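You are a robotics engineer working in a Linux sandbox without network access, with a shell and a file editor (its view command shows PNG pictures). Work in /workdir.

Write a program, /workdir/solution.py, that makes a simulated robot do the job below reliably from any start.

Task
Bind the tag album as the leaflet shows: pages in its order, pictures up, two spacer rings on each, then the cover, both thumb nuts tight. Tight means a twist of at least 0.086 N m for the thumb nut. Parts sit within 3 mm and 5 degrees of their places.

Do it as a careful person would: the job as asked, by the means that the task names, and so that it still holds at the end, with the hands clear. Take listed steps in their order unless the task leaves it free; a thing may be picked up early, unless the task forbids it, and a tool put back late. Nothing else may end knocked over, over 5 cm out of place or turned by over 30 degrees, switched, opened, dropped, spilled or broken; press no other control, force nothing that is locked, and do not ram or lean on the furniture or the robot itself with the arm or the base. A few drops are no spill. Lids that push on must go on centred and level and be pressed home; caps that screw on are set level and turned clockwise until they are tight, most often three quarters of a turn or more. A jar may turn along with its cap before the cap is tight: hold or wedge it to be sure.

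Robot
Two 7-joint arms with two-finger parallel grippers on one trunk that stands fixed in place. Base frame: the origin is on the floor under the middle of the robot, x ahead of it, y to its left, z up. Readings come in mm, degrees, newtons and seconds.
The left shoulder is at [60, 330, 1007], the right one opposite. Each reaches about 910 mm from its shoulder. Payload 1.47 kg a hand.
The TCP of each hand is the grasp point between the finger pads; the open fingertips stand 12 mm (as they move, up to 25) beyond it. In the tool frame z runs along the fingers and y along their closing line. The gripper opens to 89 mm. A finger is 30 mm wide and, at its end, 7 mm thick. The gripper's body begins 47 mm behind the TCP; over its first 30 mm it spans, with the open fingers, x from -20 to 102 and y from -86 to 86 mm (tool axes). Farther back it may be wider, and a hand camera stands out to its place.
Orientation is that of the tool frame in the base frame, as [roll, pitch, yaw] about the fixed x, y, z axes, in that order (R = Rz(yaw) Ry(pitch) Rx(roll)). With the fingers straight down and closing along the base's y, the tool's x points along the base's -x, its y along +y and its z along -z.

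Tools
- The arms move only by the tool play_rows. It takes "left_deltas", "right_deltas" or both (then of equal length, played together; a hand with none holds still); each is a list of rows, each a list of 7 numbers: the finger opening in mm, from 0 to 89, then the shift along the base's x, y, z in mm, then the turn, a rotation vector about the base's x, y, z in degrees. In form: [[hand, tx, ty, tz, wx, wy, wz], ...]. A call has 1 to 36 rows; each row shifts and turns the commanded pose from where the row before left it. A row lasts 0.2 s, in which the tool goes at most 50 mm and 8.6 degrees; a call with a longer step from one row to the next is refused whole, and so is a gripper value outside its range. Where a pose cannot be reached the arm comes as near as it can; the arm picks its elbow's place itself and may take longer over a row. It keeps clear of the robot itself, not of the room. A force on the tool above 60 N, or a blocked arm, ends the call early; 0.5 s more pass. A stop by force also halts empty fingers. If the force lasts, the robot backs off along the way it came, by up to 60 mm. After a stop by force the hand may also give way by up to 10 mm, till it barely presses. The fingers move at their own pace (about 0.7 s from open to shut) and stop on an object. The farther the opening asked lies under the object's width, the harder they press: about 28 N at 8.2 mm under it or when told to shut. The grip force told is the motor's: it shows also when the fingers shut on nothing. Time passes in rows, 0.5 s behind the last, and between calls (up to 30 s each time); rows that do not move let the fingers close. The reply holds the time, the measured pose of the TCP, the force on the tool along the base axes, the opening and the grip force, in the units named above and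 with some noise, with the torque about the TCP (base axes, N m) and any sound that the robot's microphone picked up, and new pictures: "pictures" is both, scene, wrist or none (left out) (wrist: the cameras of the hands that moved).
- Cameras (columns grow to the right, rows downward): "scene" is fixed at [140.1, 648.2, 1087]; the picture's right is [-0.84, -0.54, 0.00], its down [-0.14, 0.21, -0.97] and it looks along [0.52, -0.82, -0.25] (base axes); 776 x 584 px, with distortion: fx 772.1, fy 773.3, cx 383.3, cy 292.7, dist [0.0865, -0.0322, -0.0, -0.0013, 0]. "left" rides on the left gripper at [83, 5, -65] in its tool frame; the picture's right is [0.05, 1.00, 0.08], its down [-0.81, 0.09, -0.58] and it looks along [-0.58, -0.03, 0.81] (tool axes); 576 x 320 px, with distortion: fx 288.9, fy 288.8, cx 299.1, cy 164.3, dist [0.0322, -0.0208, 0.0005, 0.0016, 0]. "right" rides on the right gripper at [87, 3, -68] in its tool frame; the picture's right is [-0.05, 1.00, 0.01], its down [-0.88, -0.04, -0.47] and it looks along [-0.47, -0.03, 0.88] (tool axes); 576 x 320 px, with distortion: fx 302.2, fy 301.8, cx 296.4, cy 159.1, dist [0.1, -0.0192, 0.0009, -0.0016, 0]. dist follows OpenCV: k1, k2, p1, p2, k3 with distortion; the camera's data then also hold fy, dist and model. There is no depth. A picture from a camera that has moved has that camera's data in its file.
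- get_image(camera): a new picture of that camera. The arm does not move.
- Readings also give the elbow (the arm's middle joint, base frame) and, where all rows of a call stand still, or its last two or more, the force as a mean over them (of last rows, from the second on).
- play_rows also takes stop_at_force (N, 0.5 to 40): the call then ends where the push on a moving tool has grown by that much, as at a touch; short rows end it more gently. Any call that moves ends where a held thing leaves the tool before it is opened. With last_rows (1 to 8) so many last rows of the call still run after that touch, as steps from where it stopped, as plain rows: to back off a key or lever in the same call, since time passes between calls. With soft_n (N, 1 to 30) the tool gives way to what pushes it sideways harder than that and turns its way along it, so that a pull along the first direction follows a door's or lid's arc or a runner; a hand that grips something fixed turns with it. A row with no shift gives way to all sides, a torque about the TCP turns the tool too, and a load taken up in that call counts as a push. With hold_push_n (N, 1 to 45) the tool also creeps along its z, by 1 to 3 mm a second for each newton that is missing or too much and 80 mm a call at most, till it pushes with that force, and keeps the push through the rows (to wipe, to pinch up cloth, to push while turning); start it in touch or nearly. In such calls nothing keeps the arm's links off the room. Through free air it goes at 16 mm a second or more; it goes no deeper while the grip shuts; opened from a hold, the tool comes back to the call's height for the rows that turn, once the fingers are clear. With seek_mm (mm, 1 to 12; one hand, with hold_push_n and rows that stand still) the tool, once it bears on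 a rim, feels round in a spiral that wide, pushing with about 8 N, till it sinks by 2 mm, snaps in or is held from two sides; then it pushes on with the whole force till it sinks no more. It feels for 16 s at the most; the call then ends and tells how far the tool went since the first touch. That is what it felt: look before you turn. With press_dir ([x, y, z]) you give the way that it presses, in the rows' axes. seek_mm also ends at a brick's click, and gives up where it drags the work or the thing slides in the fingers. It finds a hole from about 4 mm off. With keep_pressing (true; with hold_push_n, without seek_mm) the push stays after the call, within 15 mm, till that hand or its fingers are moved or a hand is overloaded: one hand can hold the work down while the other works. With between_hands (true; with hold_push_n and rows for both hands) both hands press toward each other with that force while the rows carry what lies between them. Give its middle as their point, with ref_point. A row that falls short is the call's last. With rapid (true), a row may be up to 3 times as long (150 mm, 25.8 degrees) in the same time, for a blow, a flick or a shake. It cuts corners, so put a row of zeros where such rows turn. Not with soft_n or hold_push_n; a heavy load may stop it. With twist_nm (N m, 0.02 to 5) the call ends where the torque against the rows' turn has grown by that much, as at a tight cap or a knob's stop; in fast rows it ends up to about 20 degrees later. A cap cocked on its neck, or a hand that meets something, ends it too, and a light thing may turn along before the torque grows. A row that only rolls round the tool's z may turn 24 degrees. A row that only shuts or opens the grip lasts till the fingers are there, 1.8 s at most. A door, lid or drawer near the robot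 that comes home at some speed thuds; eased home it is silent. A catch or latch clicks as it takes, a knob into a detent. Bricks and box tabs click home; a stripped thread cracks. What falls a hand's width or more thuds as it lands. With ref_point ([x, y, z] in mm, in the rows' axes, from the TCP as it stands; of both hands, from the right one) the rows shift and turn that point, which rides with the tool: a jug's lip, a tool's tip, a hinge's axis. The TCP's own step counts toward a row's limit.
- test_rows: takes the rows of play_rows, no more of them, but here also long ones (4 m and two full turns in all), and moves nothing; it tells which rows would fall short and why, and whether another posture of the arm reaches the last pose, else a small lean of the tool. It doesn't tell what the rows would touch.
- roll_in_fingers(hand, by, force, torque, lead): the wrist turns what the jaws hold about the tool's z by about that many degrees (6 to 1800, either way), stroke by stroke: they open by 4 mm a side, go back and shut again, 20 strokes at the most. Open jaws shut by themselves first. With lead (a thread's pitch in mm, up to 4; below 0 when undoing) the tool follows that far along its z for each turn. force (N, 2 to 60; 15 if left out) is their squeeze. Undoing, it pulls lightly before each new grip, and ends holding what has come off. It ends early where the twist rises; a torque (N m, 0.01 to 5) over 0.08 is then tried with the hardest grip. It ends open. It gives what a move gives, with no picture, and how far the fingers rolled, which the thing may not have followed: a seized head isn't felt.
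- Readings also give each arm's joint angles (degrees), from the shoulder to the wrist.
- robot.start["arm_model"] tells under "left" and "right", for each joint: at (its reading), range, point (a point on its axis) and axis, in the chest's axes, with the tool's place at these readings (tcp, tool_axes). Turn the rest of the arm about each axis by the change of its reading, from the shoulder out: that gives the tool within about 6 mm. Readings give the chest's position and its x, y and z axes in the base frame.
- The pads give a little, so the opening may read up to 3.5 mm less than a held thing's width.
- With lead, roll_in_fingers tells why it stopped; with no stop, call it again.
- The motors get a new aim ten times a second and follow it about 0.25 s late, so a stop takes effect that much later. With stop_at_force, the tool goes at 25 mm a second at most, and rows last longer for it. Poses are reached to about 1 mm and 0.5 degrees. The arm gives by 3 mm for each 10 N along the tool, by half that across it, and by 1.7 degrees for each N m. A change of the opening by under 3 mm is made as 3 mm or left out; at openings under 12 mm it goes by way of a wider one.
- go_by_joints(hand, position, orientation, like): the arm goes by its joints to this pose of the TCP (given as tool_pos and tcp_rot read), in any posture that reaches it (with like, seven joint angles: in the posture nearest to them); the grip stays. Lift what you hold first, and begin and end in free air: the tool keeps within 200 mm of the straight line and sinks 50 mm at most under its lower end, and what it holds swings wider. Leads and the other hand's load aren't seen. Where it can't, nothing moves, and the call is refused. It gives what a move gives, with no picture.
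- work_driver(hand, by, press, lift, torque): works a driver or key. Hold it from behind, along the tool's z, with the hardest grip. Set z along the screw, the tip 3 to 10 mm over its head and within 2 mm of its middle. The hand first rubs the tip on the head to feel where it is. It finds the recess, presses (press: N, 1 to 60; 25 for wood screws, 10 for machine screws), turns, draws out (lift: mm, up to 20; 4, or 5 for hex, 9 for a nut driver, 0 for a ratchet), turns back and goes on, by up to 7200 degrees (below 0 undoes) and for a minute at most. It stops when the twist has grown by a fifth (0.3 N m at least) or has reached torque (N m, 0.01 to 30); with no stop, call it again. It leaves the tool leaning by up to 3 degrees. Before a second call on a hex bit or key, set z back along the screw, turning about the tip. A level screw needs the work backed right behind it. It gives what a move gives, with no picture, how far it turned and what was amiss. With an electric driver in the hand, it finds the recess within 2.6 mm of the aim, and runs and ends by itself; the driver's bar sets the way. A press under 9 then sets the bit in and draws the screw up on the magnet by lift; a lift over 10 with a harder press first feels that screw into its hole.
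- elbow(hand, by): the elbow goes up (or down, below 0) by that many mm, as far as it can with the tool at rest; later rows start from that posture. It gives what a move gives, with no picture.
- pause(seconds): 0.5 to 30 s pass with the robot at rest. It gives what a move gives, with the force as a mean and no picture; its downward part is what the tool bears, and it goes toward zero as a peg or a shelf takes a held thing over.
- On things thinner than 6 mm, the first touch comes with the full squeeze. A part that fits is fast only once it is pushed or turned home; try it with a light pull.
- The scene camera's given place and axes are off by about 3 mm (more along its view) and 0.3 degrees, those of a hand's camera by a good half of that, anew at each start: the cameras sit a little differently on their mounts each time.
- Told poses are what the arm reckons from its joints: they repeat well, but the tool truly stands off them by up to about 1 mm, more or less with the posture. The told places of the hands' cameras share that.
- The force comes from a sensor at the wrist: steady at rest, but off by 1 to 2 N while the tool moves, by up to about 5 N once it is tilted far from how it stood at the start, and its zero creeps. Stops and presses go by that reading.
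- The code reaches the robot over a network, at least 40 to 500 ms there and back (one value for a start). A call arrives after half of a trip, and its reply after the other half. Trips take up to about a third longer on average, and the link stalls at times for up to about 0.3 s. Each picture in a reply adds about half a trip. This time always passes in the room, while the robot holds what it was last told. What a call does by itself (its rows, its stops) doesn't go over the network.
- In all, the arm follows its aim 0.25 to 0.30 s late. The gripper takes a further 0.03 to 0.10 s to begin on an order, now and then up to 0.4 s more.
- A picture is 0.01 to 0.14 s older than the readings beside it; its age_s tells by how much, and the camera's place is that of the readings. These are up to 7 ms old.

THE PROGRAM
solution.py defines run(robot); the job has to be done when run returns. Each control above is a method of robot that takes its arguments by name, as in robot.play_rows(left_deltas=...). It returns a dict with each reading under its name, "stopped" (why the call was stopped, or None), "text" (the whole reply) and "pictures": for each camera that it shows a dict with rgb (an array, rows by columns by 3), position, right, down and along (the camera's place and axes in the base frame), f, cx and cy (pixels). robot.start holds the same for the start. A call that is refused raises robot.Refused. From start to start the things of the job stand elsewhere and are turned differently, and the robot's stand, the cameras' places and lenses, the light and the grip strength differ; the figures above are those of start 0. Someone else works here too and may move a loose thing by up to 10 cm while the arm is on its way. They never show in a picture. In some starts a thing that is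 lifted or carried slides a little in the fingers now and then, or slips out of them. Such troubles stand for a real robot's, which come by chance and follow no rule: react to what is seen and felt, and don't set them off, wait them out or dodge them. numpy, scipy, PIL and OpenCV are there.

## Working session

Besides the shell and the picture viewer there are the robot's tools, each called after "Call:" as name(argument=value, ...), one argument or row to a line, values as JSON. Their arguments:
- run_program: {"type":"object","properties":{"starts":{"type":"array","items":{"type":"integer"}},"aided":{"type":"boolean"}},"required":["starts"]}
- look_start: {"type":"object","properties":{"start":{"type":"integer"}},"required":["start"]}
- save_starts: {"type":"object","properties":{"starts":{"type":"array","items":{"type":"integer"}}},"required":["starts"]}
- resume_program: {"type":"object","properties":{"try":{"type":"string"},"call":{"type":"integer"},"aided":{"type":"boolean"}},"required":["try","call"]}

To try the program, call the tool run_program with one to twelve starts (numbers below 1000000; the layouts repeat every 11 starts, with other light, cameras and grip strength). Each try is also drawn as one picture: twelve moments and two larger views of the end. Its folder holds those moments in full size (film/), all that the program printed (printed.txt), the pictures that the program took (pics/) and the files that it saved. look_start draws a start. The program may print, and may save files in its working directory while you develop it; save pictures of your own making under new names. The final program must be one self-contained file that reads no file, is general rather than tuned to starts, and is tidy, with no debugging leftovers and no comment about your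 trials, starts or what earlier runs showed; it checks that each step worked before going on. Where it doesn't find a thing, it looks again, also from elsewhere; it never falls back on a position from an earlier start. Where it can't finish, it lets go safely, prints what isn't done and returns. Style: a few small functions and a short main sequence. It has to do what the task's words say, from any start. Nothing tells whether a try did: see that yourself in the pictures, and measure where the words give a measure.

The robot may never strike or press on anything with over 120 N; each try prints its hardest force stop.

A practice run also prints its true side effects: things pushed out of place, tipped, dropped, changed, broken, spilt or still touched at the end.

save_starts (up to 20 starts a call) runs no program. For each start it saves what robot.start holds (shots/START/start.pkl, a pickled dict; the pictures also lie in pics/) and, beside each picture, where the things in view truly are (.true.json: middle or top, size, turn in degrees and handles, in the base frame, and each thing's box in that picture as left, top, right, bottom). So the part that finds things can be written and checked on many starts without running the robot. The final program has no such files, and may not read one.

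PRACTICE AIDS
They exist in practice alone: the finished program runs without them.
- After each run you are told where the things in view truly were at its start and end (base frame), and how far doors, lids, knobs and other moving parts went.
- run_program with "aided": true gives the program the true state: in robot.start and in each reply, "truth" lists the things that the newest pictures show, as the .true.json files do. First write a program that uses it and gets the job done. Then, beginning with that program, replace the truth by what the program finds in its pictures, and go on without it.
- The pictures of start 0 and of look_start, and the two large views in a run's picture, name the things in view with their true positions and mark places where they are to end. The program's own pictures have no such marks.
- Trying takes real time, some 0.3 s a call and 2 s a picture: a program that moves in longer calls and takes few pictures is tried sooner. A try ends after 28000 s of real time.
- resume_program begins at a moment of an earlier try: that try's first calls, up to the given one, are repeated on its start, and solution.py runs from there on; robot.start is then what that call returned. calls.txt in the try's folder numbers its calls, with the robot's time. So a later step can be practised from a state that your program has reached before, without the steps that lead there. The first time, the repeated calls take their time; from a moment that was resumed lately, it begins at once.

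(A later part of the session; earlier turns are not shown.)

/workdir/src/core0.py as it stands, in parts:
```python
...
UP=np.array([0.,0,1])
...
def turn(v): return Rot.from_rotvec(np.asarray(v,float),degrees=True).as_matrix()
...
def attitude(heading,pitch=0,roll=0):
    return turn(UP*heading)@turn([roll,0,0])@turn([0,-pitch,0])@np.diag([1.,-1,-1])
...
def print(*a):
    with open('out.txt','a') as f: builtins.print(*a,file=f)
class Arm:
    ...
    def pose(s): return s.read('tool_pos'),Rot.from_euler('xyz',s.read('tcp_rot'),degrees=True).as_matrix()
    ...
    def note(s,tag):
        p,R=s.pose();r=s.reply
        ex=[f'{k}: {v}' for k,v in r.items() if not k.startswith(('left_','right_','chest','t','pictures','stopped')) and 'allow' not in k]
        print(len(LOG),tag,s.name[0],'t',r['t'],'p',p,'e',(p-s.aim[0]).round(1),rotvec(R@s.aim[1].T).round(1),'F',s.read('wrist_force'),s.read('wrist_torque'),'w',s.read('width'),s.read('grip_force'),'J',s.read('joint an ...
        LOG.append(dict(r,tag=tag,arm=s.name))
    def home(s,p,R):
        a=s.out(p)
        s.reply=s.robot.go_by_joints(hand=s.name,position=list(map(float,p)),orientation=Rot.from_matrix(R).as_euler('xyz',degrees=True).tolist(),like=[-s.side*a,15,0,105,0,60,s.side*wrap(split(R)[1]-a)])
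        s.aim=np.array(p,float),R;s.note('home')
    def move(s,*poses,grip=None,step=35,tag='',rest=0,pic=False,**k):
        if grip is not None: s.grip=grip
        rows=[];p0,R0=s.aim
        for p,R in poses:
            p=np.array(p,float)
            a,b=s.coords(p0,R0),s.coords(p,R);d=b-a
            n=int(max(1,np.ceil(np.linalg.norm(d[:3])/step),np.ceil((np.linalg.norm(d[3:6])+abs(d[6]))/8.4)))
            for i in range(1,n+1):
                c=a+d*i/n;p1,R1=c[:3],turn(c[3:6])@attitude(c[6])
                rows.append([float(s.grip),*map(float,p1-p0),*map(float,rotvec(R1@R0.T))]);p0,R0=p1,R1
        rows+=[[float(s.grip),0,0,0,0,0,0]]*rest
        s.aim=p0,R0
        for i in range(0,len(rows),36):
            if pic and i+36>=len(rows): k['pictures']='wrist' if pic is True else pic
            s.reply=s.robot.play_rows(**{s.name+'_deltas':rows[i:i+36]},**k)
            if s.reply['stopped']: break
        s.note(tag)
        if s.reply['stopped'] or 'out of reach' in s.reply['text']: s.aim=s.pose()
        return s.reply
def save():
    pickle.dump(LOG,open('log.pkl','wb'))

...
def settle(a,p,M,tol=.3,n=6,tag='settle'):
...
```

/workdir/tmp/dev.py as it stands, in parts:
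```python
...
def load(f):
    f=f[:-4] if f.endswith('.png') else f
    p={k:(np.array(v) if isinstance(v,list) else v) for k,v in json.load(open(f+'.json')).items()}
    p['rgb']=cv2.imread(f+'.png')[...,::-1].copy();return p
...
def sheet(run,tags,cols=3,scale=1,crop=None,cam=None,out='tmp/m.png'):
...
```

View /workdir/tmp/m.png

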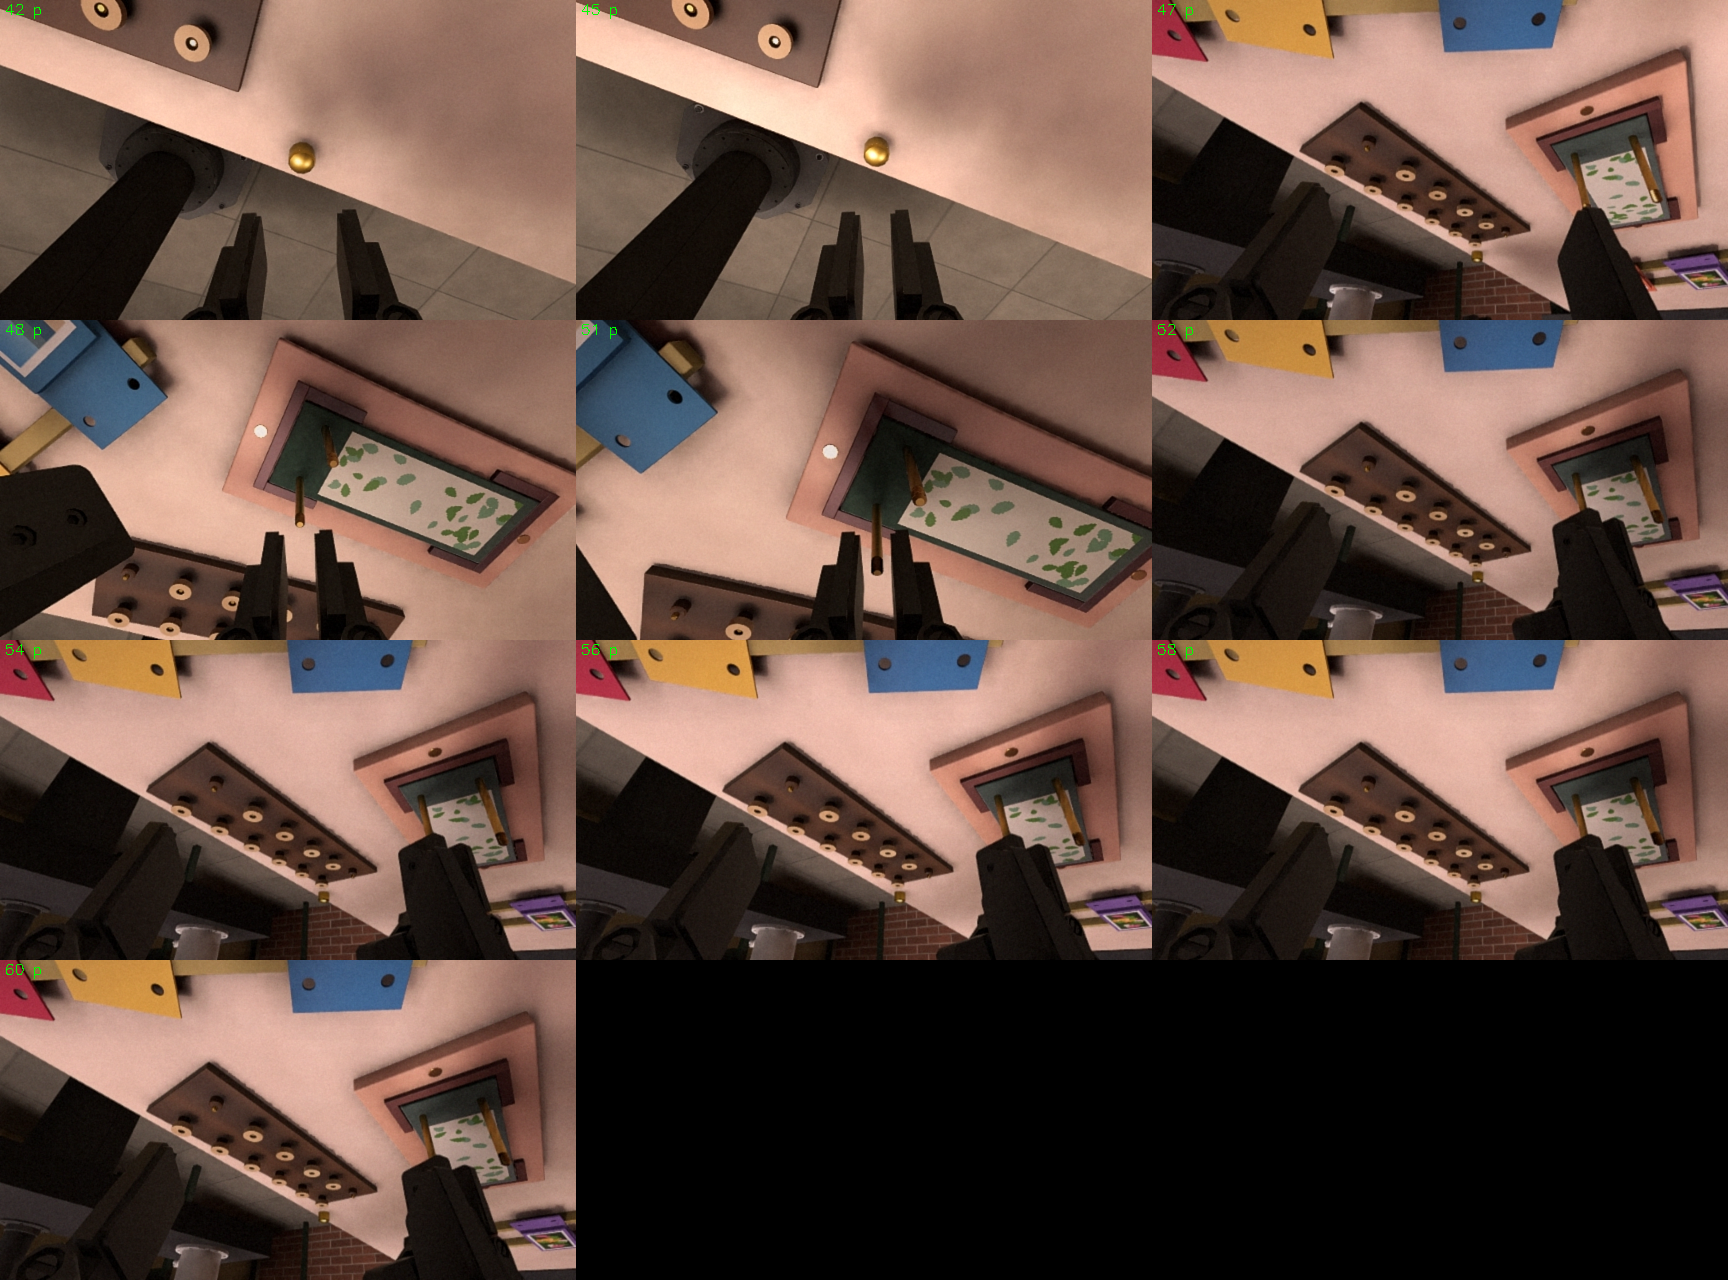

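```bash
cd /workdir && sed -i 's/rows+=\[\[float(s.grip),0,0,0,0,0,0\]\]\*rest/rows+=[[float(s.grip),0,0,0,0,0,0]]*max(rest,not rows)/' src/core0.py && cat > src/exp3.py <<'E'
def run(robot):
    L,R=Arm(robot,'left'),Arm(robot,'right')
    for a in (L,R): a.home([520,400*a.side,1100],attitude(0,10))
    a=R
    n=np.array([485.6,-263,754.2]);M=attitude(20)
    a.move((n+UP*90,M),grip=30,tag='p')
    g=n+UP*(25.3-9)
    settle(a,g,M)
    a.move(grip=12,pic=True,tag='p')
    a.move((n+UP*100,M),pic=True,tag='p')
    post=np.array([700.7,-94.4,805.6])
    a.move((post+UP*50,M),pic=True,tag='p')
    aim=settle(a,post+UP*27,M)
    a.move((aim-UP*15,M),step=1,stop_at_force=3,pic=True,tag='p')
    for i in range(5):
        a.reply=robot.roll_in_fingers(hand='right',by=360,lead=0.7,torque=0.12);a.note('roll');a.aim=a.pose()
        a.move(rest=1,pic=True,tag='p')
    a.move((post+UP*70,M),pic='both',tag='p')
    save()
E
cat src/core0.py src/exp3.py > solution.py
```

```text
(no output)
```

Call:
run_program(
  starts=[0],
  aided=true,
)

```text
start 0: the program ran to its end; ended at 178 s after 28 calls; force stops 0; side effects: album nut is still touched; picture: runs/006_start0/film.png
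truly, at the start (base frame, mm): blue page middle [751.0, 69.0, 758.0], turned 53.0 degrees; spacer ring middle [580.0, -154.0, 761.0], turned 109.0 degrees; spacer ring middle [582.0, -116.0, 761.0], turned -96.0 degrees; orange page middle [632.0, -461.0, 758.0], turned 87.0 degrees; spacer ring middle [583.0, -76.0, 761.0], turned 71.0 degrees; spacer ring middle [585.0, -37.0, 761.0], turned -75.0 degrees; purple page middle [726.0, -460.0, 758.0], turned -86.0 degrees; spacer ring middle [535.0, -192.0, 761.0], turned 76.0 degrees; spacer ring middle [537.0, -154.0, 761.0], turned 96.0 degrees; yellow page middle [677.0, 128.0, 758.0], turned 39.0 degrees; spacer ring middle [538.0, -114.0, 761.0], turned -86.0 degrees; spacer ring middle [540.0, -74.0, 761.0], turned 106.0 degrees; red page middle [616.0, 174.0, 758.0], turned 41.0 degrees; spacer ring middle [541.0, -35.0, 761.0], turned -104.0 degrees; spacer ring middle [542.0, 3.0, 761.0], turned 94.0 degrees; front cover middle [808.0, -458.0, 757.0], turned -90.0 degrees
truly, at the end (base frame, mm): blue page middle [751.0, 69.0, 758.0], turned 53.0 degrees; spacer ring middle [580.0, -154.0, 761.0], turned 109.0 degrees; spacer ring middle [582.0, -116.0, 761.0], turned -96.0 degrees; orange page middle [632.0, -461.0, 758.0], turned 87.0 degrees; spacer ring middle [583.0, -76.0, 761.0], turned 71.0 degrees; spacer ring middle [585.0, -37.0, 761.0], turned -75.0 degrees; purple page middle [726.0, -460.0, 758.0], turned -86.0 degrees; spacer ring middle [535.0, -192.0, 761.0], turned 76.0 degrees; spacer ring middle [537.0, -154.0, 761.0], turned 96.0 degrees; yellow page middle [677.0, 128.0, 758.0], turned 39.0 degrees; spacer ring middle [538.0, -114.0, 761.0], turned -86.0 degrees; spacer ring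 middle [540.0, -74.0, 761.0], turned 106.0 degrees; red page middle [616.0, 174.0, 758.0], turned 41.0 degrees; spacer ring middle [541.0, -35.0, 761.0], turned -104.0 degrees; spacer ring middle [542.0, 3.0, 761.0], turned 94.0 degrees; front cover middle [808.0, -458.0, 757.0], turned -90.0 degrees
```

```bash
cd /workdir && cat runs/006_start0/out.txt | sed -E 's/ J \[[^]]*\]//; s/ +/ /g' | cut -c1-500 ; python3 -c "
import sys;sys.path.insert(0,'tmp')
from dev import *
sheet('006_start0',['p'],crop=(200,120,400,320),cols=5,scale=1.6,cam='right')"
```

```text
0 home l t 3.3 p [ 520.2 400.6 1100. ] e [0.2 0.6 0. ] [-0.3 -0. 0. ] F [0.4 0. 0.4] [ 0. 0.06 -0.01] w 88.8 0.1 
1 home r t 6.9 p [ 520.1 -399.9 1099.9] e [ 0.1 0.1 -0.1] [ 0.1 -0. -0.1] F [-0.2 -0.1 0. ] [ 0. -0.02 -0.01] w 88.8 0.0 
2 p r t 9.3 p [ 485.6 -262.9 844. ] e [ 0. 0.1 -0.2] [-0.2 0.2 -0.2] F [-0.2 -0.1 -0.2] [ 0.01 -0.04 -0.01] w 30.0 0.0 
3 settle r t 11.9 p [ 485.9 -263.2 770.4] e [ 0.3 -0.2 -0.1] [-0.2 0.2 -0.3] F [-0.1 0. 0. ] [ 0. -0.01 0. ] w 30.0 0.0 
4 settle r t 13.9 p [ 485.4 -263.5 770.7] e [ 0.1 -0.7 0.1] [-0.2 0.2 -0.3] F [ 0. -0.2 0. ] [0.02 0. 0. ] w 30.0 0.1 
5 settle r t 15.7 p [ 485.7 -262.2 770.1] e [ 0.2 0.1 -0.3] [-0.2 0.2 -0.3] F [-0.1 -0.2 -0.2] [ 0.02 -0.03 0. ] w 30.0 0.1 
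6 settle r t 17.7 p [ 486.3 -263.3 770.8] e [ 0.9 -0.2 0. ] [-0.2 0.2 -0.3] F [-0.2 -0.1 -0.2] [ 0. -0.03 0. ] w 30.0 0.0 
7 settle r t 19.5 p [ 485.4 -262.7 770.8] e [0.7 0.1 0.3] [-0.2 0.2 -0.3] F [ 0.1 -0.2 0. ] [0.03 0.03 0. ] w 30.0 0.0 
8 settle r t 21.3 p [ 485.4 -263.3 770.2] e [ 0.5 -0.2 0. ] [-0.2 0.2 -0.3] F [-0.1 -0.4 -0.1] [ 0.04 -0.01 -0.01] w 30.0 0.0 
9 p r t 22.3 p [ 485.4 -263.3 770.3] e [ 0.5 -0.2 0.1] [-0.2 0.2 0.2] F [ 0. -0.2 -0.2] [ 0.03 0. -0.01] w 16.8 16.3 
10 p r t 23.5 p [ 485. -263.2 854.4] e [-0.6 -0.2 0.2] [-0.1 0.3 0.2] F [-0.1 -0.2 -0.5] [ 0.01 -0.01 0. ] w 16.8 15.9 
11 p r t 26.5 p [701.1 -95.1 857. ] e [ 0.4 -0.7 1.4] [-0.1 0.1 0.1] F [-0.1 0. -0.4] [-0.02 -0.01 -0.01] w 16.8 15.7 
12 settle r t 28.9 p [701.2 -94.6 832.5] e [ 0.5 -0.2 -0.1] [-0.1 0.1 0.1] F [-0.2 -0.4 -0.4] [ 0.05 -0.03 0. ] w 16.8 16.7 
13 settle r t 30.9 p [700.4 -94. 833.3] e [0.2 0.2 0.6] [-0.1 0.1 0.1] F [ 0. -0.3 0. ] [ 0.03 0. -0.01] w 16.8 16.0 
14 settle r t 32.6 p [701. -94.8 832.5] e [ 0.5 -0.2 0.5] [-0.1 0.1 0.1] F [-0.2 -0.1 -0.2] [ 0.01 -0.04 0. ] w 16.8 16.4 
15 settle r t 34.6 p [700.5 -94.4 833. ] e [ 0.3 -0.2 0.9] [-0.1 0.1 0.1] F [-0.3 -0.2 -0.3] [ 0.02 -0.03 0. ] w 16.8 16.4 
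16 p r t 36.4 p [700.7 -94.5 830.7] e [ 0.5 -0.3 13.6] [-0.2 0. 0.1] F [-0.2 -0.2 0.5] [-0.02 -0.07 0. ] w 16.8 16.5 stopped in row 6 (right hand): the force on the tool changed by as much as was asked; the commanded pose now lies on the row's line, as far along as the tool got
17 roll r t 63.4 p [701. -94.9 830.7] e [ 0.3 -0.4 0. ] [-0.1 -0. -0.3] F [-0.1 -0.1 -0.1] [ 0.02 -0.02 -0.01] w 25.6 0.1 fingers rolled: 360.0 strokes: 4
18 p r t 64.6 p [701. -94.8 830.7] e [0. 0.1 0. ] [0. 0. 0.] F [-0.3 -0.1 -0.1] [ 0.01 -0.03 -0.01] w 16.8 16.1 
19 roll r t 92.0 p [701.3 -95.1 830.8] e [ 0.3 -0.2 0.1] [-0.3 0.2 0. ] F [-0.2 -0.2 -0.2] [ 0.02 -0.04 -0.01] w 25.6 0.0 fingers rolled: 360.0 strokes: 4
20 p r t 93.0 p [701.3 -95. 830.8] e [0. 0.1 0. ] [0. 0. 0.] F [-0.2 -0.2 -0.3] [ 0.02 -0.04 -0.01] w 16.8 16.4 
21 roll r t 119.8 p [701.5 -94.7 830.3] e [ 0.2 0.4 -0.5] [-0.2 0.2 -0.4] F [-0.2 0.2 -0.1] [-0.03 -0.04 0. ] w 25.6 0.0 fingers rolled: 360.0 strokes: 4
22 p r t 120.9 p [701.5 -94.7 830.3] e [0. 0. 0.] [0. 0. 0.] F [-0.1 0.2 -0.2] [-0.03 -0.02 -0.01] w 16.8 16.0 
23 roll r t 147.7 p [701.9 -95.1 831.1] e [ 0.4 -0.4 0.8] [-0.1 -0. -0.3] F [ 0.1 0.1 -0.4] [-0.03 0.02 -0.02] w 25.6 0.1 fingers rolled: 360.0 strokes: 4
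24 p r t 148.7 p [701.9 -95.1 831.1] e [0. 0. 0.] [0. 0. 0.] F [ 0.1 0.1 -0.3] [-0.02 0.01 -0.02] w 16.8 16.3 
25 roll r t 175.7 p [701.4 -94.9 831.9] e [-0.5 0.2 0.8] [-0.9 0. 0.3] F [-0.2 0.2 -0.2] [-0.04 -0.03 -0.02] w 25.6 0.0 fingers rolled: 360.0 strokes: 4
26 p r t 176.7 p [701.4 -94.9 831.9] e [0. 0. 0.] [0. 0. 0.] F [-0.1 0.2 -0.2] [-0.04 -0.02 -0.02] w 16.8 16.1 
27 p r t 177.7 p [700.3 -93.9 874.5] e [-0.4 0.5 -1.1] [-0.2 -0.2 -0.1] F [-0.3 0.2 -1.9] [-0.01 -0.03 -0.02] w 16.8 16.7 
```

View /workdir/tmp/m.png

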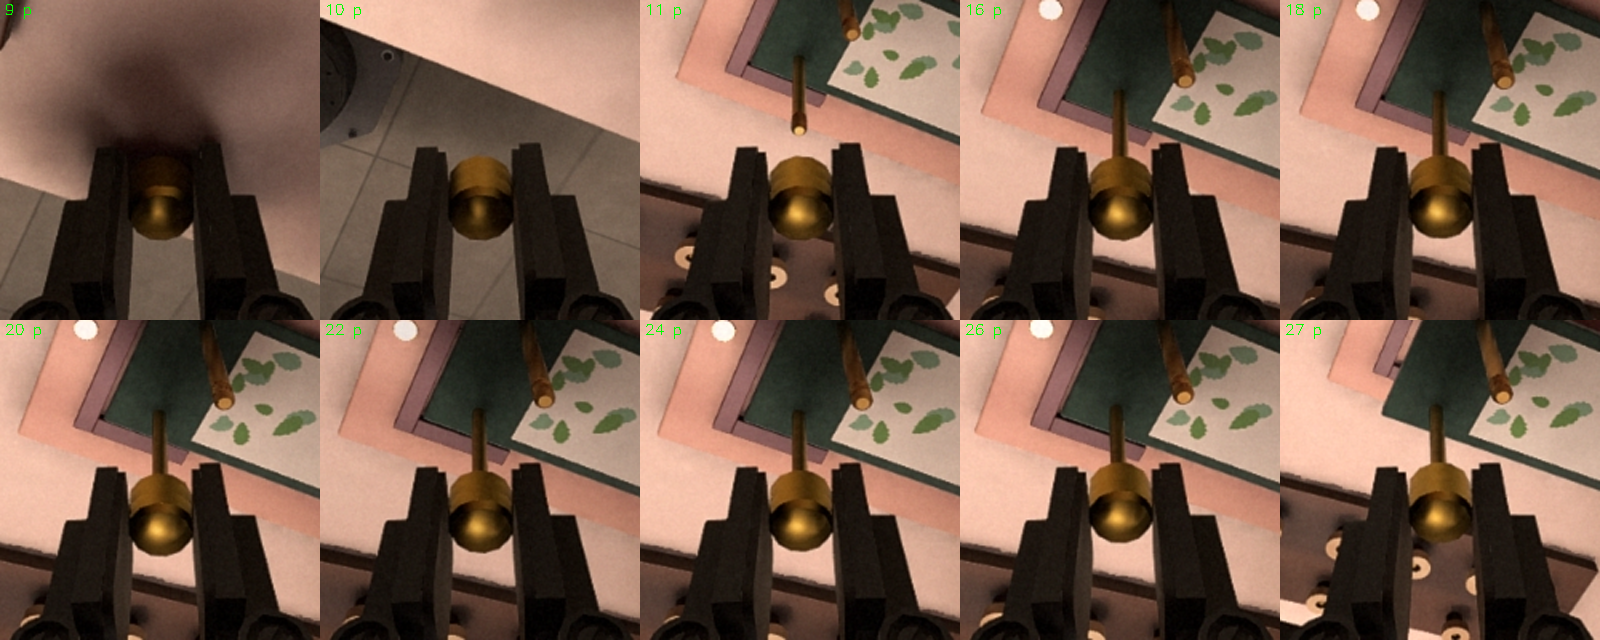

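```bash
cd /workdir && tail -4 runs/006_start0/calls.txt; cat > src/exp4.py <<'E'
def run(robot):
    a=Arm(robot,'right')
    p=np.array([700.9,-94.6,828.5])
    a.move((p,attitude(20)),grip=26)
    for i in range(14):
        a.move((p,attitude(110)),grip=26,tag='x')
        a.move(grip=0,rest=1,tag='shut')
        a.move((p-UP*.35,attitude(-70)),twist_nm=0.1,tag='turn')
        st=a.reply['stopped']
        if st: break
        p=p-UP*.35
        a.move(grip=26,rest=1,pic=i%2==0,tag='x')
    for i in range(16):
        q,M=a.aim
        a.move((q,turn(UP*-4)@M),rest=4,tag='more')
    a.move(grip=26,rest=1,pic=True,tag='x')
    a.move((p+UP*70,a.aim[1]),pic=True,tag='x')
    save()
E
cat src/core0.py src/exp4.py > solution.py
```

```text
25 148.7 s play_rows
26 175.7 s roll_in_fingers
27 176.7 s play_rows
28 177.7 s play_rows
```

Call:
resume_program(
  try="006_start0",
  call=26,
)

```text
start 0: the program ran to its end; ended at 210 s after 22 calls; force stops 0; side effects: none; picture: runs/007_start0/film.png
truly, at the start (base frame, mm): blue page middle [751.0, 69.0, 758.0], turned 53.0 degrees; spacer ring middle [580.0, -154.0, 761.0], turned 109.0 degrees; spacer ring middle [582.0, -116.0, 761.0], turned -96.0 degrees; orange page middle [632.0, -461.0, 758.0], turned 87.0 degrees; spacer ring middle [583.0, -76.0, 761.0], turned 71.0 degrees; spacer ring middle [585.0, -37.0, 761.0], turned -75.0 degrees; purple page middle [726.0, -460.0, 758.0], turned -86.0 degrees; spacer ring middle [535.0, -192.0, 761.0], turned 76.0 degrees; spacer ring middle [537.0, -154.0, 761.0], turned 96.0 degrees; yellow page middle [677.0, 128.0, 758.0], turned 39.0 degrees; spacer ring middle [538.0, -114.0, 761.0], turned -86.0 degrees; spacer ring middle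 [540.0, -74.0, 761.0], turned 106.0 degrees; red page middle [616.0, 174.0, 758.0], turned 41.0 degrees; spacer ring middle [541.0, -35.0, 761.0], turned -104.0 degrees; spacer ring middle [542.0, 3.0, 761.0], turned 94.0 degrees; front cover middle [808.0, -458.0, 757.0], turned -90.0 degrees
truly, at the end (base frame, mm): blue page middle [751.0, 69.0, 758.0], turned 53.0 degrees; spacer ring middle [580.0, -154.0, 761.0], turned 109.0 degrees; spacer ring middle [582.0, -116.0, 761.0], turned -96.0 degrees; orange page middle [632.0, -461.0, 758.0], turned 87.0 degrees; spacer ring middle [583.0, -76.0, 761.0], turned 71.0 degrees; spacer ring middle [585.0, -37.0, 761.0], turned -75.0 degrees; purple page middle [726.0, -460.0, 758.0], turned -86.0 degrees; spacer ring middle [535.0, -192.0, 761.0], turned 76.0 degrees; spacer ring middle [537.0, -154.0, 761.0], turned 96.0 degrees; yellow page middle [677.0, 128.0, 758.0], turned 39.0 degrees; spacer ring middle [538.0, -114.0, 761.0], turned -86.0 degrees; spacer ring middle [540.0, -74.0, 761.0], turned 106.0 degrees; red page middle [616.0, 174.0, 758.0], turned 41.0 degrees; spacer ring middle [541.0, -35.0, 761.0], turned -104.0 degrees; spacer ring middle [542.0, 3.0, 761.0], turned 94.0 degrees; front cover middle [808.0, -458.0, 757.0], turned -90.0 degrees
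```

```bash
cd /workdir && d=$(ls -d runs/007*); cat $d/out.txt | grep -v " x r " | sed -E 's/ J \[[^]]*\]//; s/ +/ /g' | cut -c1-400 ; python3 -c "
import sys;sys.path.insert(0,'tmp')
from dev import *
sheet('$d'[5:],['x'],crop=(200,120,400,320),cols=8,scale=1,cam='right')"
```

```text
0 r t 176.7 p [699.7 -94. 828.2] e [-1.2 0.6 -0.3] [-0. -0. -0.1] F [-0.2 0.1 -0.3] [-0.04 -0.03 -0.01] w 26.0 0.1 
2 shut r t 180.4 p [700.8 -94.2 828.2] e [-0.1 0.4 -0.3] [ 0.2 0.1 -0.4] F [-0.4 0.1 -0.2] [-0.03 -0.04 -0.02] w 16.8 27.8 
3 turn r t 181.8 p [700.5 -94.4 828. ] e [-0.4 0.2 -0.1] [ 0.1 -0.3 161.7] F [-0.3 0.6 -0.2] [-0.03 0.02 -0.11] w 16.8 28.2 stopped in row 3 (right hand): the torque grew by the amount asked; the commanded pose is now the measured one
4 more r t 183.4 p [700.8 -94.3 828.1] e [0.3 0.1 0.1] [-0. -0.1 0.3] F [ 0.8 0.5 -0.1] [-0.02 -0.05 0.1 ] w 16.8 28.0 
5 more r t 185.0 p [701. -94.4 828.1] e [0.5 0. 0.1] [-0. -0.1 0.4] F [ 0.1 0.2 -0.4] [-0.03 -0.04 0.08] w 16.8 27.9 
6 more r t 186.6 p [701.3 -94.2 828.4] e [0.8 0.2 0.4] [ 0.1 -0.2 0.8] F [ 1.4 0.9 -0.4] [-0.05 -0.13 0.22] w 16.8 27.8 
7 more r t 188.1 p [700.8 -94.6 828.4] e [ 0.3 -0.2 0.4] [ 0. -0.3 0.5] F [ 0.2 -0.1 -0.4] [-0.03 -0.03 0.14] w 16.8 28.6 
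8 more r t 189.7 p [701.1 -94.5 828.4] e [ 0.6 -0.1 0.4] [-0.1 -0.2 0.5] F [ 0.7 0.8 -0.4] [-0.02 -0.04 0.17] w 16.8 28.2 
9 more r t 191.3 p [700.9 -94.1 828.4] e [0.4 0.3 0.4] [-0.1 -0.2 0.4] F [ 0.6 0.5 -0.2] [-0.07 -0.01 0.09] w 16.8 27.7 
10 more r t 192.9 p [700.5 -94.6 828.4] e [ 0. -0.2 0.4] [ 0. -0.2 0.3] F [ 0.3 0.3 -0.3] [ 0. -0.04 0.07] w 16.8 28.1 
11 more r t 194.5 p [700.9 -94.8 828.4] e [ 0.4 -0.4 0.4] [-0.1 -0.3 0.3] F [ 0.8 0. -0.2] [-0.07 -0.04 0.11] w 16.8 27.7 
12 more r t 196.1 p [700.5 -93.9 828.3] e [0. 0.5 0.3] [-0.2 -0.2 0.5] F [ 0.5 0.4 -0.5] [-0.03 -0.05 0.09] w 16.4 27.8 
13 more r t 197.7 p [701. -94.2 828.3] e [0.5 0.2 0.3] [ 0. -0.3 0.5] F [ 0.9 -1. -0.2] [ 0. -0.1 0.15] w 16.8 28.0 
14 more r t 199.3 p [701.1 -94.1 828.4] e [0.6 0.3 0.4] [-0.1 -0.4 1. ] F [ 1.3 0.4 -0.4] [-0.05 -0.05 0.28] w 16.8 28.2 
15 more r t 200.9 p [700.9 -94.4 828.4] e [0.4 0. 0.4] [-0. 0. 0.6] F [ 0.2 0.1 -0.1] [-0.06 -0.06 0.27] w 16.8 27.8 
16 more r t 202.5 p [701. -94.4 828.3] e [0.5 0. 0.3] [-0. -0.1 0.6] F [ 0.2 -0.1 -0.2] [-0.02 -0.03 0.2 ] w 16.8 27.9 
17 more r t 204.1 p [701.1 -94.4 828.3] e [0.6 0. 0.3] [-0. -0.1 0.7] F [ 0.4 0. -0.2] [-0.02 -0.03 0.22] w 16.8 28.3 
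18 more r t 205.8 p [700.7 -94.6 828.5] e [ 0.2 -0.2 0.5] [-0.1 -0.3 0.7] F [ 1.3 1.1 -0.2] [-0.07 -0.09 0.17] w 16.8 28.2 
19 more r t 207.3 p [700.8 -94.7 828.4] e [ 0.3 -0.3 0.4] [-0. -0.1 0.6] F [ 0.1 0. -0.3] [-0.02 0. 0.15] w 16.8 28.4 
```

View /workdir/tmp/m.png

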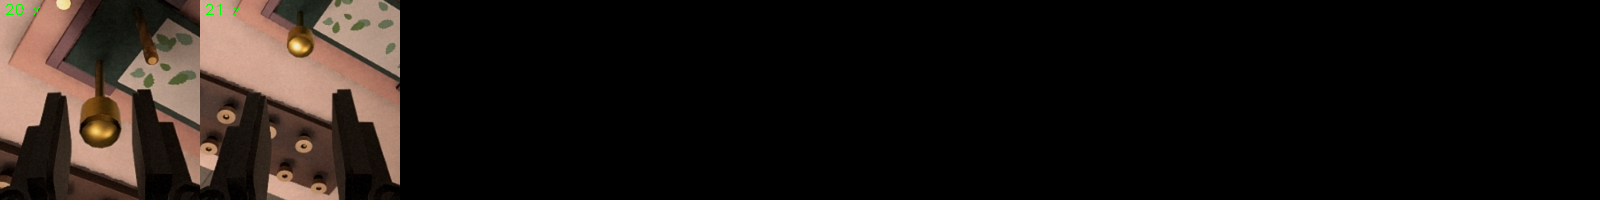

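```bash
cd /workdir && cat > src/exp4.py <<'E'
def run(robot):
    a=Arm(robot,'right')
    p=np.array([700.7,-94.5,830.5])
    h=20
    for i in range(8):
        a.move(grip=0,rest=1,tag='shut',pic=True)
        while h>-100:
            h-=15;p=p-UP*.7/24
            a.move((p,attitude(h)),rest=1,tag='turn')
        a.move(grip=26,tag='x');h=140
        a.move((p,attitude(h)),tag='x')
    a.move((p+UP*70,a.aim[1]),pic=True,tag='x')
    save()
E
cat src/core0.py src/exp4.py > solution.py
```

```text
(no output)
```

Call:
resume_program(
  try="006_start0",
  call=17,
)

```text
start 0: the program ran to its end; ended at 249 s after 145 calls; force stops 0; side effects: none; picture: runs/008_start0/film.png
truly, at the start (base frame, mm): blue page middle [751.0, 69.0, 758.0], turned 53.0 degrees; spacer ring middle [580.0, -154.0, 761.0], turned 109.0 degrees; spacer ring middle [582.0, -116.0, 761.0], turned -96.0 degrees; orange page middle [632.0, -461.0, 758.0], turned 87.0 degrees; spacer ring middle [583.0, -76.0, 761.0], turned 71.0 degrees; spacer ring middle [585.0, -37.0, 761.0], turned -75.0 degrees; purple page middle [726.0, -460.0, 758.0], turned -86.0 degrees; spacer ring middle [535.0, -192.0, 761.0], turned 76.0 degrees; spacer ring middle [537.0, -154.0, 761.0], turned 96.0 degrees; yellow page middle [677.0, 128.0, 758.0], turned 39.0 degrees; spacer ring middle [538.0, -114.0, 761.0], turned -86.0 degrees; spacer ring middle [540.0, -74.0, 761.0], turned 106.0 degrees; red page middle [616.0, 174.0, 758.0], turned 41.0 degrees; spacer ring middle [541.0, -35.0, 761.0], turned -104.0 degrees; spacer ring middle [542.0, 3.0, 761.0], turned 94.0 degrees; front cover middle [808.0, -458.0, 757.0], turned -90.0 degrees
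truly, at the end (base frame, mm): blue page middle [751.0, 69.0, 758.0], turned 53.0 degrees; spacer ring middle [580.0, -154.0, 761.0], turned 109.0 degrees; spacer ring middle [582.0, -116.0, 761.0], turned -96.0 degrees; orange page middle [632.0, -461.0, 758.0], turned 87.0 degrees; spacer ring middle [583.0, -76.0, 761.0], turned 71.0 degrees; spacer ring middle [585.0, -37.0, 761.0], turned -75.0 degrees; purple page middle [726.0, -460.0, 758.0], turned -86.0 degrees; spacer ring middle [535.0, -192.0, 761.0], turned 76.0 degrees; spacer ring middle [537.0, -154.0, 761.0], turned 96.0 degrees; yellow page middle [677.0, 128.0, 758.0], turned 39.0 degrees; spacer ring middle [538.0, -114.0, 761.0], turned -86.0 degrees; spacer ring middle [540.0, -74.0, 761.0], turned 106.0 degrees; red page middle [616.0, 174.0, 758.0], turned 41.0 degrees; spacer ring middle [541.0, -35.0, 761.0], turned -104.0 degrees; spacer ring middle [542.0, 3.0, 761.0], turned 94.0 degrees; front cover middle [808.0, -458.0, 757.0], turned -90.0 degrees
```

```bash
cd /workdir && python3 -c "
import sys;sys.path.insert(0,'tmp')
from dev import *
log=pickle.load(open('runs/008_start0/log.pkl','rb'))
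for k,f in (('tz',lambda l:'%d'%round(100*l['right_wrist_torque'][2])),('fz',lambda l:'%.1f'%l['right_wrist_force'][2])):
  print(k)
  for l in log:
    if l['tag']=='shut': print()
    if l['tag']=='turn': print(f(l),end=' ')
    if 'sound' in l['text'] or 'heard' in l['text']: print(l['text'][-300:])
sheet('008_start0',['shut'],crop=(260,200,340,290),cols=8,scale=2.5,cam='right')"
```

```text
tz

-3 -2 -3 -3 -1 0 -1 -2 
-3 -1 -2 -1 -2 -2 -1 -3 -2 -2 -2 1 -2 -1 -1 -1 
-1 0 1 0 1 0 0 -2 -2 -3 -1 -1 -1 -2 -2 -3 
-3 -3 -2 -3 -1 -2 -2 -1 -2 0 -2 -2 -2 -2 -3 -3 
-2 -2 -4 -3 -2 -2 -2 -3 -3 -2 -2 -2 -3 -3 -2 -2 
-3 -4 -2 -1 -2 -3 -1 -4 -2 -2 -2 -2 -3 -3 -2 -3 
-1 1 -1 -1 -1 -2 -2 -3 -1 0 -2 -1 -3 -2 -3 -3 
-2 -3 -3 -1 -2 -2 -3 -5 -2 -1 -2 -2 -3 -2 -3 1 fz

0.5 0.0 -0.2 -0.2 -0.2 0.1 -0.1 -0.3 
-0.3 -0.2 -0.2 -0.4 -0.3 -0.2 0.0 -0.2 -0.1 -0.2 -0.4 -0.1 -0.3 -0.3 -0.1 -0.3 
2.5 2.7 3.1 2.6 2.8 3.1 2.7 1.4 0.3 -0.1 0.1 0.0 0.2 0.2 0.0 0.0 
-0.2 0.1 -0.1 -0.1 0.2 -0.2 -0.2 -0.2 -0.1 0.0 0.0 0.1 -0.1 0.1 0.0 -0.1 
0.1 -0.4 -0.3 -0.1 -0.2 0.1 -0.2 -0.2 -0.4 -0.1 -0.1 0.0 -0.4 -0.3 0.1 -0.1 
-0.3 -0.3 -0.2 -0.2 -0.1 -0.1 -0.1 -0.1 -0.1 -0.1 -0.4 -0.3 -0.1 -0.3 -0.1 -0.1 
-0.3 -0.5 -0.3 -0.3 -0.3 -0.3 -0.3 -0.4 -0.1 -0.4 -0.2 -0.5 -0.4 -0.5 0.0 0.0 
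-0.4 -0.3 -0.4 -0.1 -0.3 -0.1 -0.4 -0.4 -0.5 -0.7 -0.3 -0.1 -0.1 -0.4 -0.2 -0.1 
```

View /workdir/tmp/m.png

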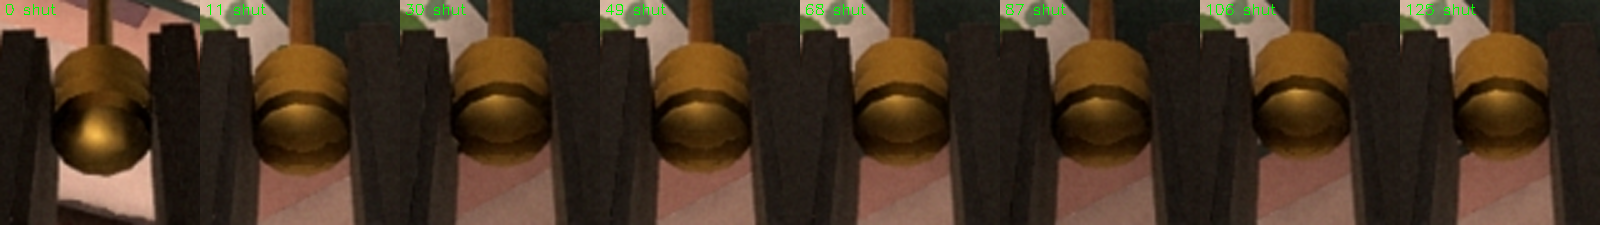

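```bash
cd /workdir && cat > src/exp4.py <<'E'
def run(robot):
    a=Arm(robot,'right')
    p=np.array([700.7,-94.5,825.5])
    h=140
    a.move((p,attitude(h)),grip=26,tag='x')
    for i in range(2):
        a.move(grip=0,rest=1,tag='shut',pic=True)
        while h>-100:
            h-=8
            a.move((p,attitude(h)),rest=3,tag='turn')
        a.move(grip=26,tag='x');h=140
        a.move((p,attitude(h)),tag='x')
    a.move((p+UP*70,a.aim[1]),pic=True,tag='x')
    save()
E
cat src/core0.py src/exp4.py > solution.py
```

```text
(no output)
```

Call:
resume_program(
  try="008_start0",
  call=161,
)

```text
start 0: the program ran to its end; ended at 350 s after 68 calls; force stops 0; side effects: none; picture: runs/009_start0/film.png
truly, at the start (base frame, mm): blue page middle [751.0, 69.0, 758.0], turned 53.0 degrees; spacer ring middle [580.0, -154.0, 761.0], turned 109.0 degrees; spacer ring middle [582.0, -116.0, 761.0], turned -96.0 degrees; orange page middle [632.0, -461.0, 758.0], turned 87.0 degrees; spacer ring middle [583.0, -76.0, 761.0], turned 71.0 degrees; spacer ring middle [585.0, -37.0, 761.0], turned -75.0 degrees; purple page middle [726.0, -460.0, 758.0], turned -86.0 degrees; spacer ring middle [535.0, -192.0, 761.0], turned 76.0 degrees; spacer ring middle [537.0, -154.0, 761.0], turned 96.0 degrees; yellow page middle [677.0, 128.0, 758.0], turned 39.0 degrees; spacer ring middle [538.0, -114.0, 761.0], turned -86.0 degrees; spacer ring middle [540.0, -74.0, 761.0], turned 106.0 degrees; red page middle [616.0, 174.0, 758.0], turned 41.0 degrees; spacer ring middle [541.0, -35.0, 761.0], turned -104.0 degrees; spacer ring middle [542.0, 3.0, 761.0], turned 94.0 degrees; front cover middle [808.0, -458.0, 757.0], turned -90.0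 degrees
truly, at the end (base frame, mm): blue page middle [751.0, 69.0, 758.0], turned 53.0 degrees; spacer ring middle [580.0, -154.0, 761.0], turned 109.0 degrees; spacer ring middle [582.0, -116.0, 761.0], turned -96.0 degrees; orange page middle [632.0, -461.0, 758.0], turned 87.0 degrees; spacer ring middle [583.0, -76.0, 761.0], turned 71.0 degrees; spacer ring middle [585.0, -37.0, 761.0], turned -75.0 degrees; purple page middle [726.0, -460.0, 758.0], turned -86.0 degrees; spacer ring middle [535.0, -192.0, 761.0], turned 76.0 degrees; spacer ring middle [537.0, -154.0, 761.0], turned 96.0 degrees; yellow page middle [677.0, 128.0, 758.0], turned 39.0 degrees; spacer ring middle [538.0, -114.0, 761.0], turned -86.0 degrees; spacer ring middle [540.0, -74.0, 761.0], turned 106.0 degrees; red page middle [616.0, 174.0, 758.0], turned 41.0 degrees; spacer ring middle [541.0, -35.0, 761.0], turned -104.0 degrees; spacer ring middle [542.0, 3.0, 761.0], turned 94.0 degrees; front cover middle [808.0, -458.0, 757.0], turned -90.0 degrees
```

```bash
cd /workdir && tail -2 runs/008_start0/calls.txt; python3 -c "
import sys;sys.path.insert(0,'tmp')
from dev import *
log=pickle.load(open('runs/009_start0/log.pkl','rb'))
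print(log[3].keys())
for k,f in (('tz',lambda l:'%d'%round(100*l['right_wrist_torque'][2])),('fz',lambda l:'%.1f'%l['right_wrist_force'][2])):
  print(k)
  for l in log:
    if l['tag']=='shut': print()
    if l['tag']=='turn': print(f(l),end=' ')
    if 'sound' in l['text'] or 'heard' in l['text'] or 'crack' in l['text']: print(l['text'][-300:])
"
```

```text
161 247.5 s play_rows
162 248.5 s play_rows
dict_keys(['stopped', 'text', 't', 'left_tool_pos', 'left_tcp_rot', 'left_wrist_force', 'left_mean force', 'left_wrist_torque', 'left_width', 'left_grip_force', 'left_joint angles', 'left_elbow', 'right_tool_pos', 'right_tcp_rot', 'right_wrist_force', 'right_mean force', 'right_wrist_torque', 'right_width', 'right_grip_force', 'right_joint angles', 'right_elbow', "right joints allow a turn about the tool's z of", 'chest position', 'chest axes', 'pictures', 'tag', 'arm'])
tz

4 5 4 10 7 26 24 15 11 7 17 25 20 13 7 5 22 19 18 12 8 9 24 19 12 11 7 19 24 19 
27 18 12 6 5 22 16 17 10 5 17 26 18 16 3 3 28 20 21 12 8 8 26 19 17 9 6 21 23 20 fz

-0.3 -0.4 -0.2 -0.3 -0.3 -0.4 -0.2 -0.3 -0.3 -0.3 -0.2 0.0 -0.3 -0.2 -0.1 -0.3 -0.3 -0.3 -0.3 -0.3 -0.2 -0.5 0.0 -0.2 -0.2 -0.2 -0.2 -0.2 -0.2 0.0 
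-0.2 -0.3 -0.4 -0.5 -0.1 -0.4 -0.5 -0.2 -0.4 -0.3 -0.2 -0.4 -0.1 -0.3 -0.1 -0.3 -0.2 -0.2 -0.3 -0.3 -0.4 -0.4 -0.2 -0.3 -0.3 -0.5 -0.3 -0.3 0.0 0.0 
```

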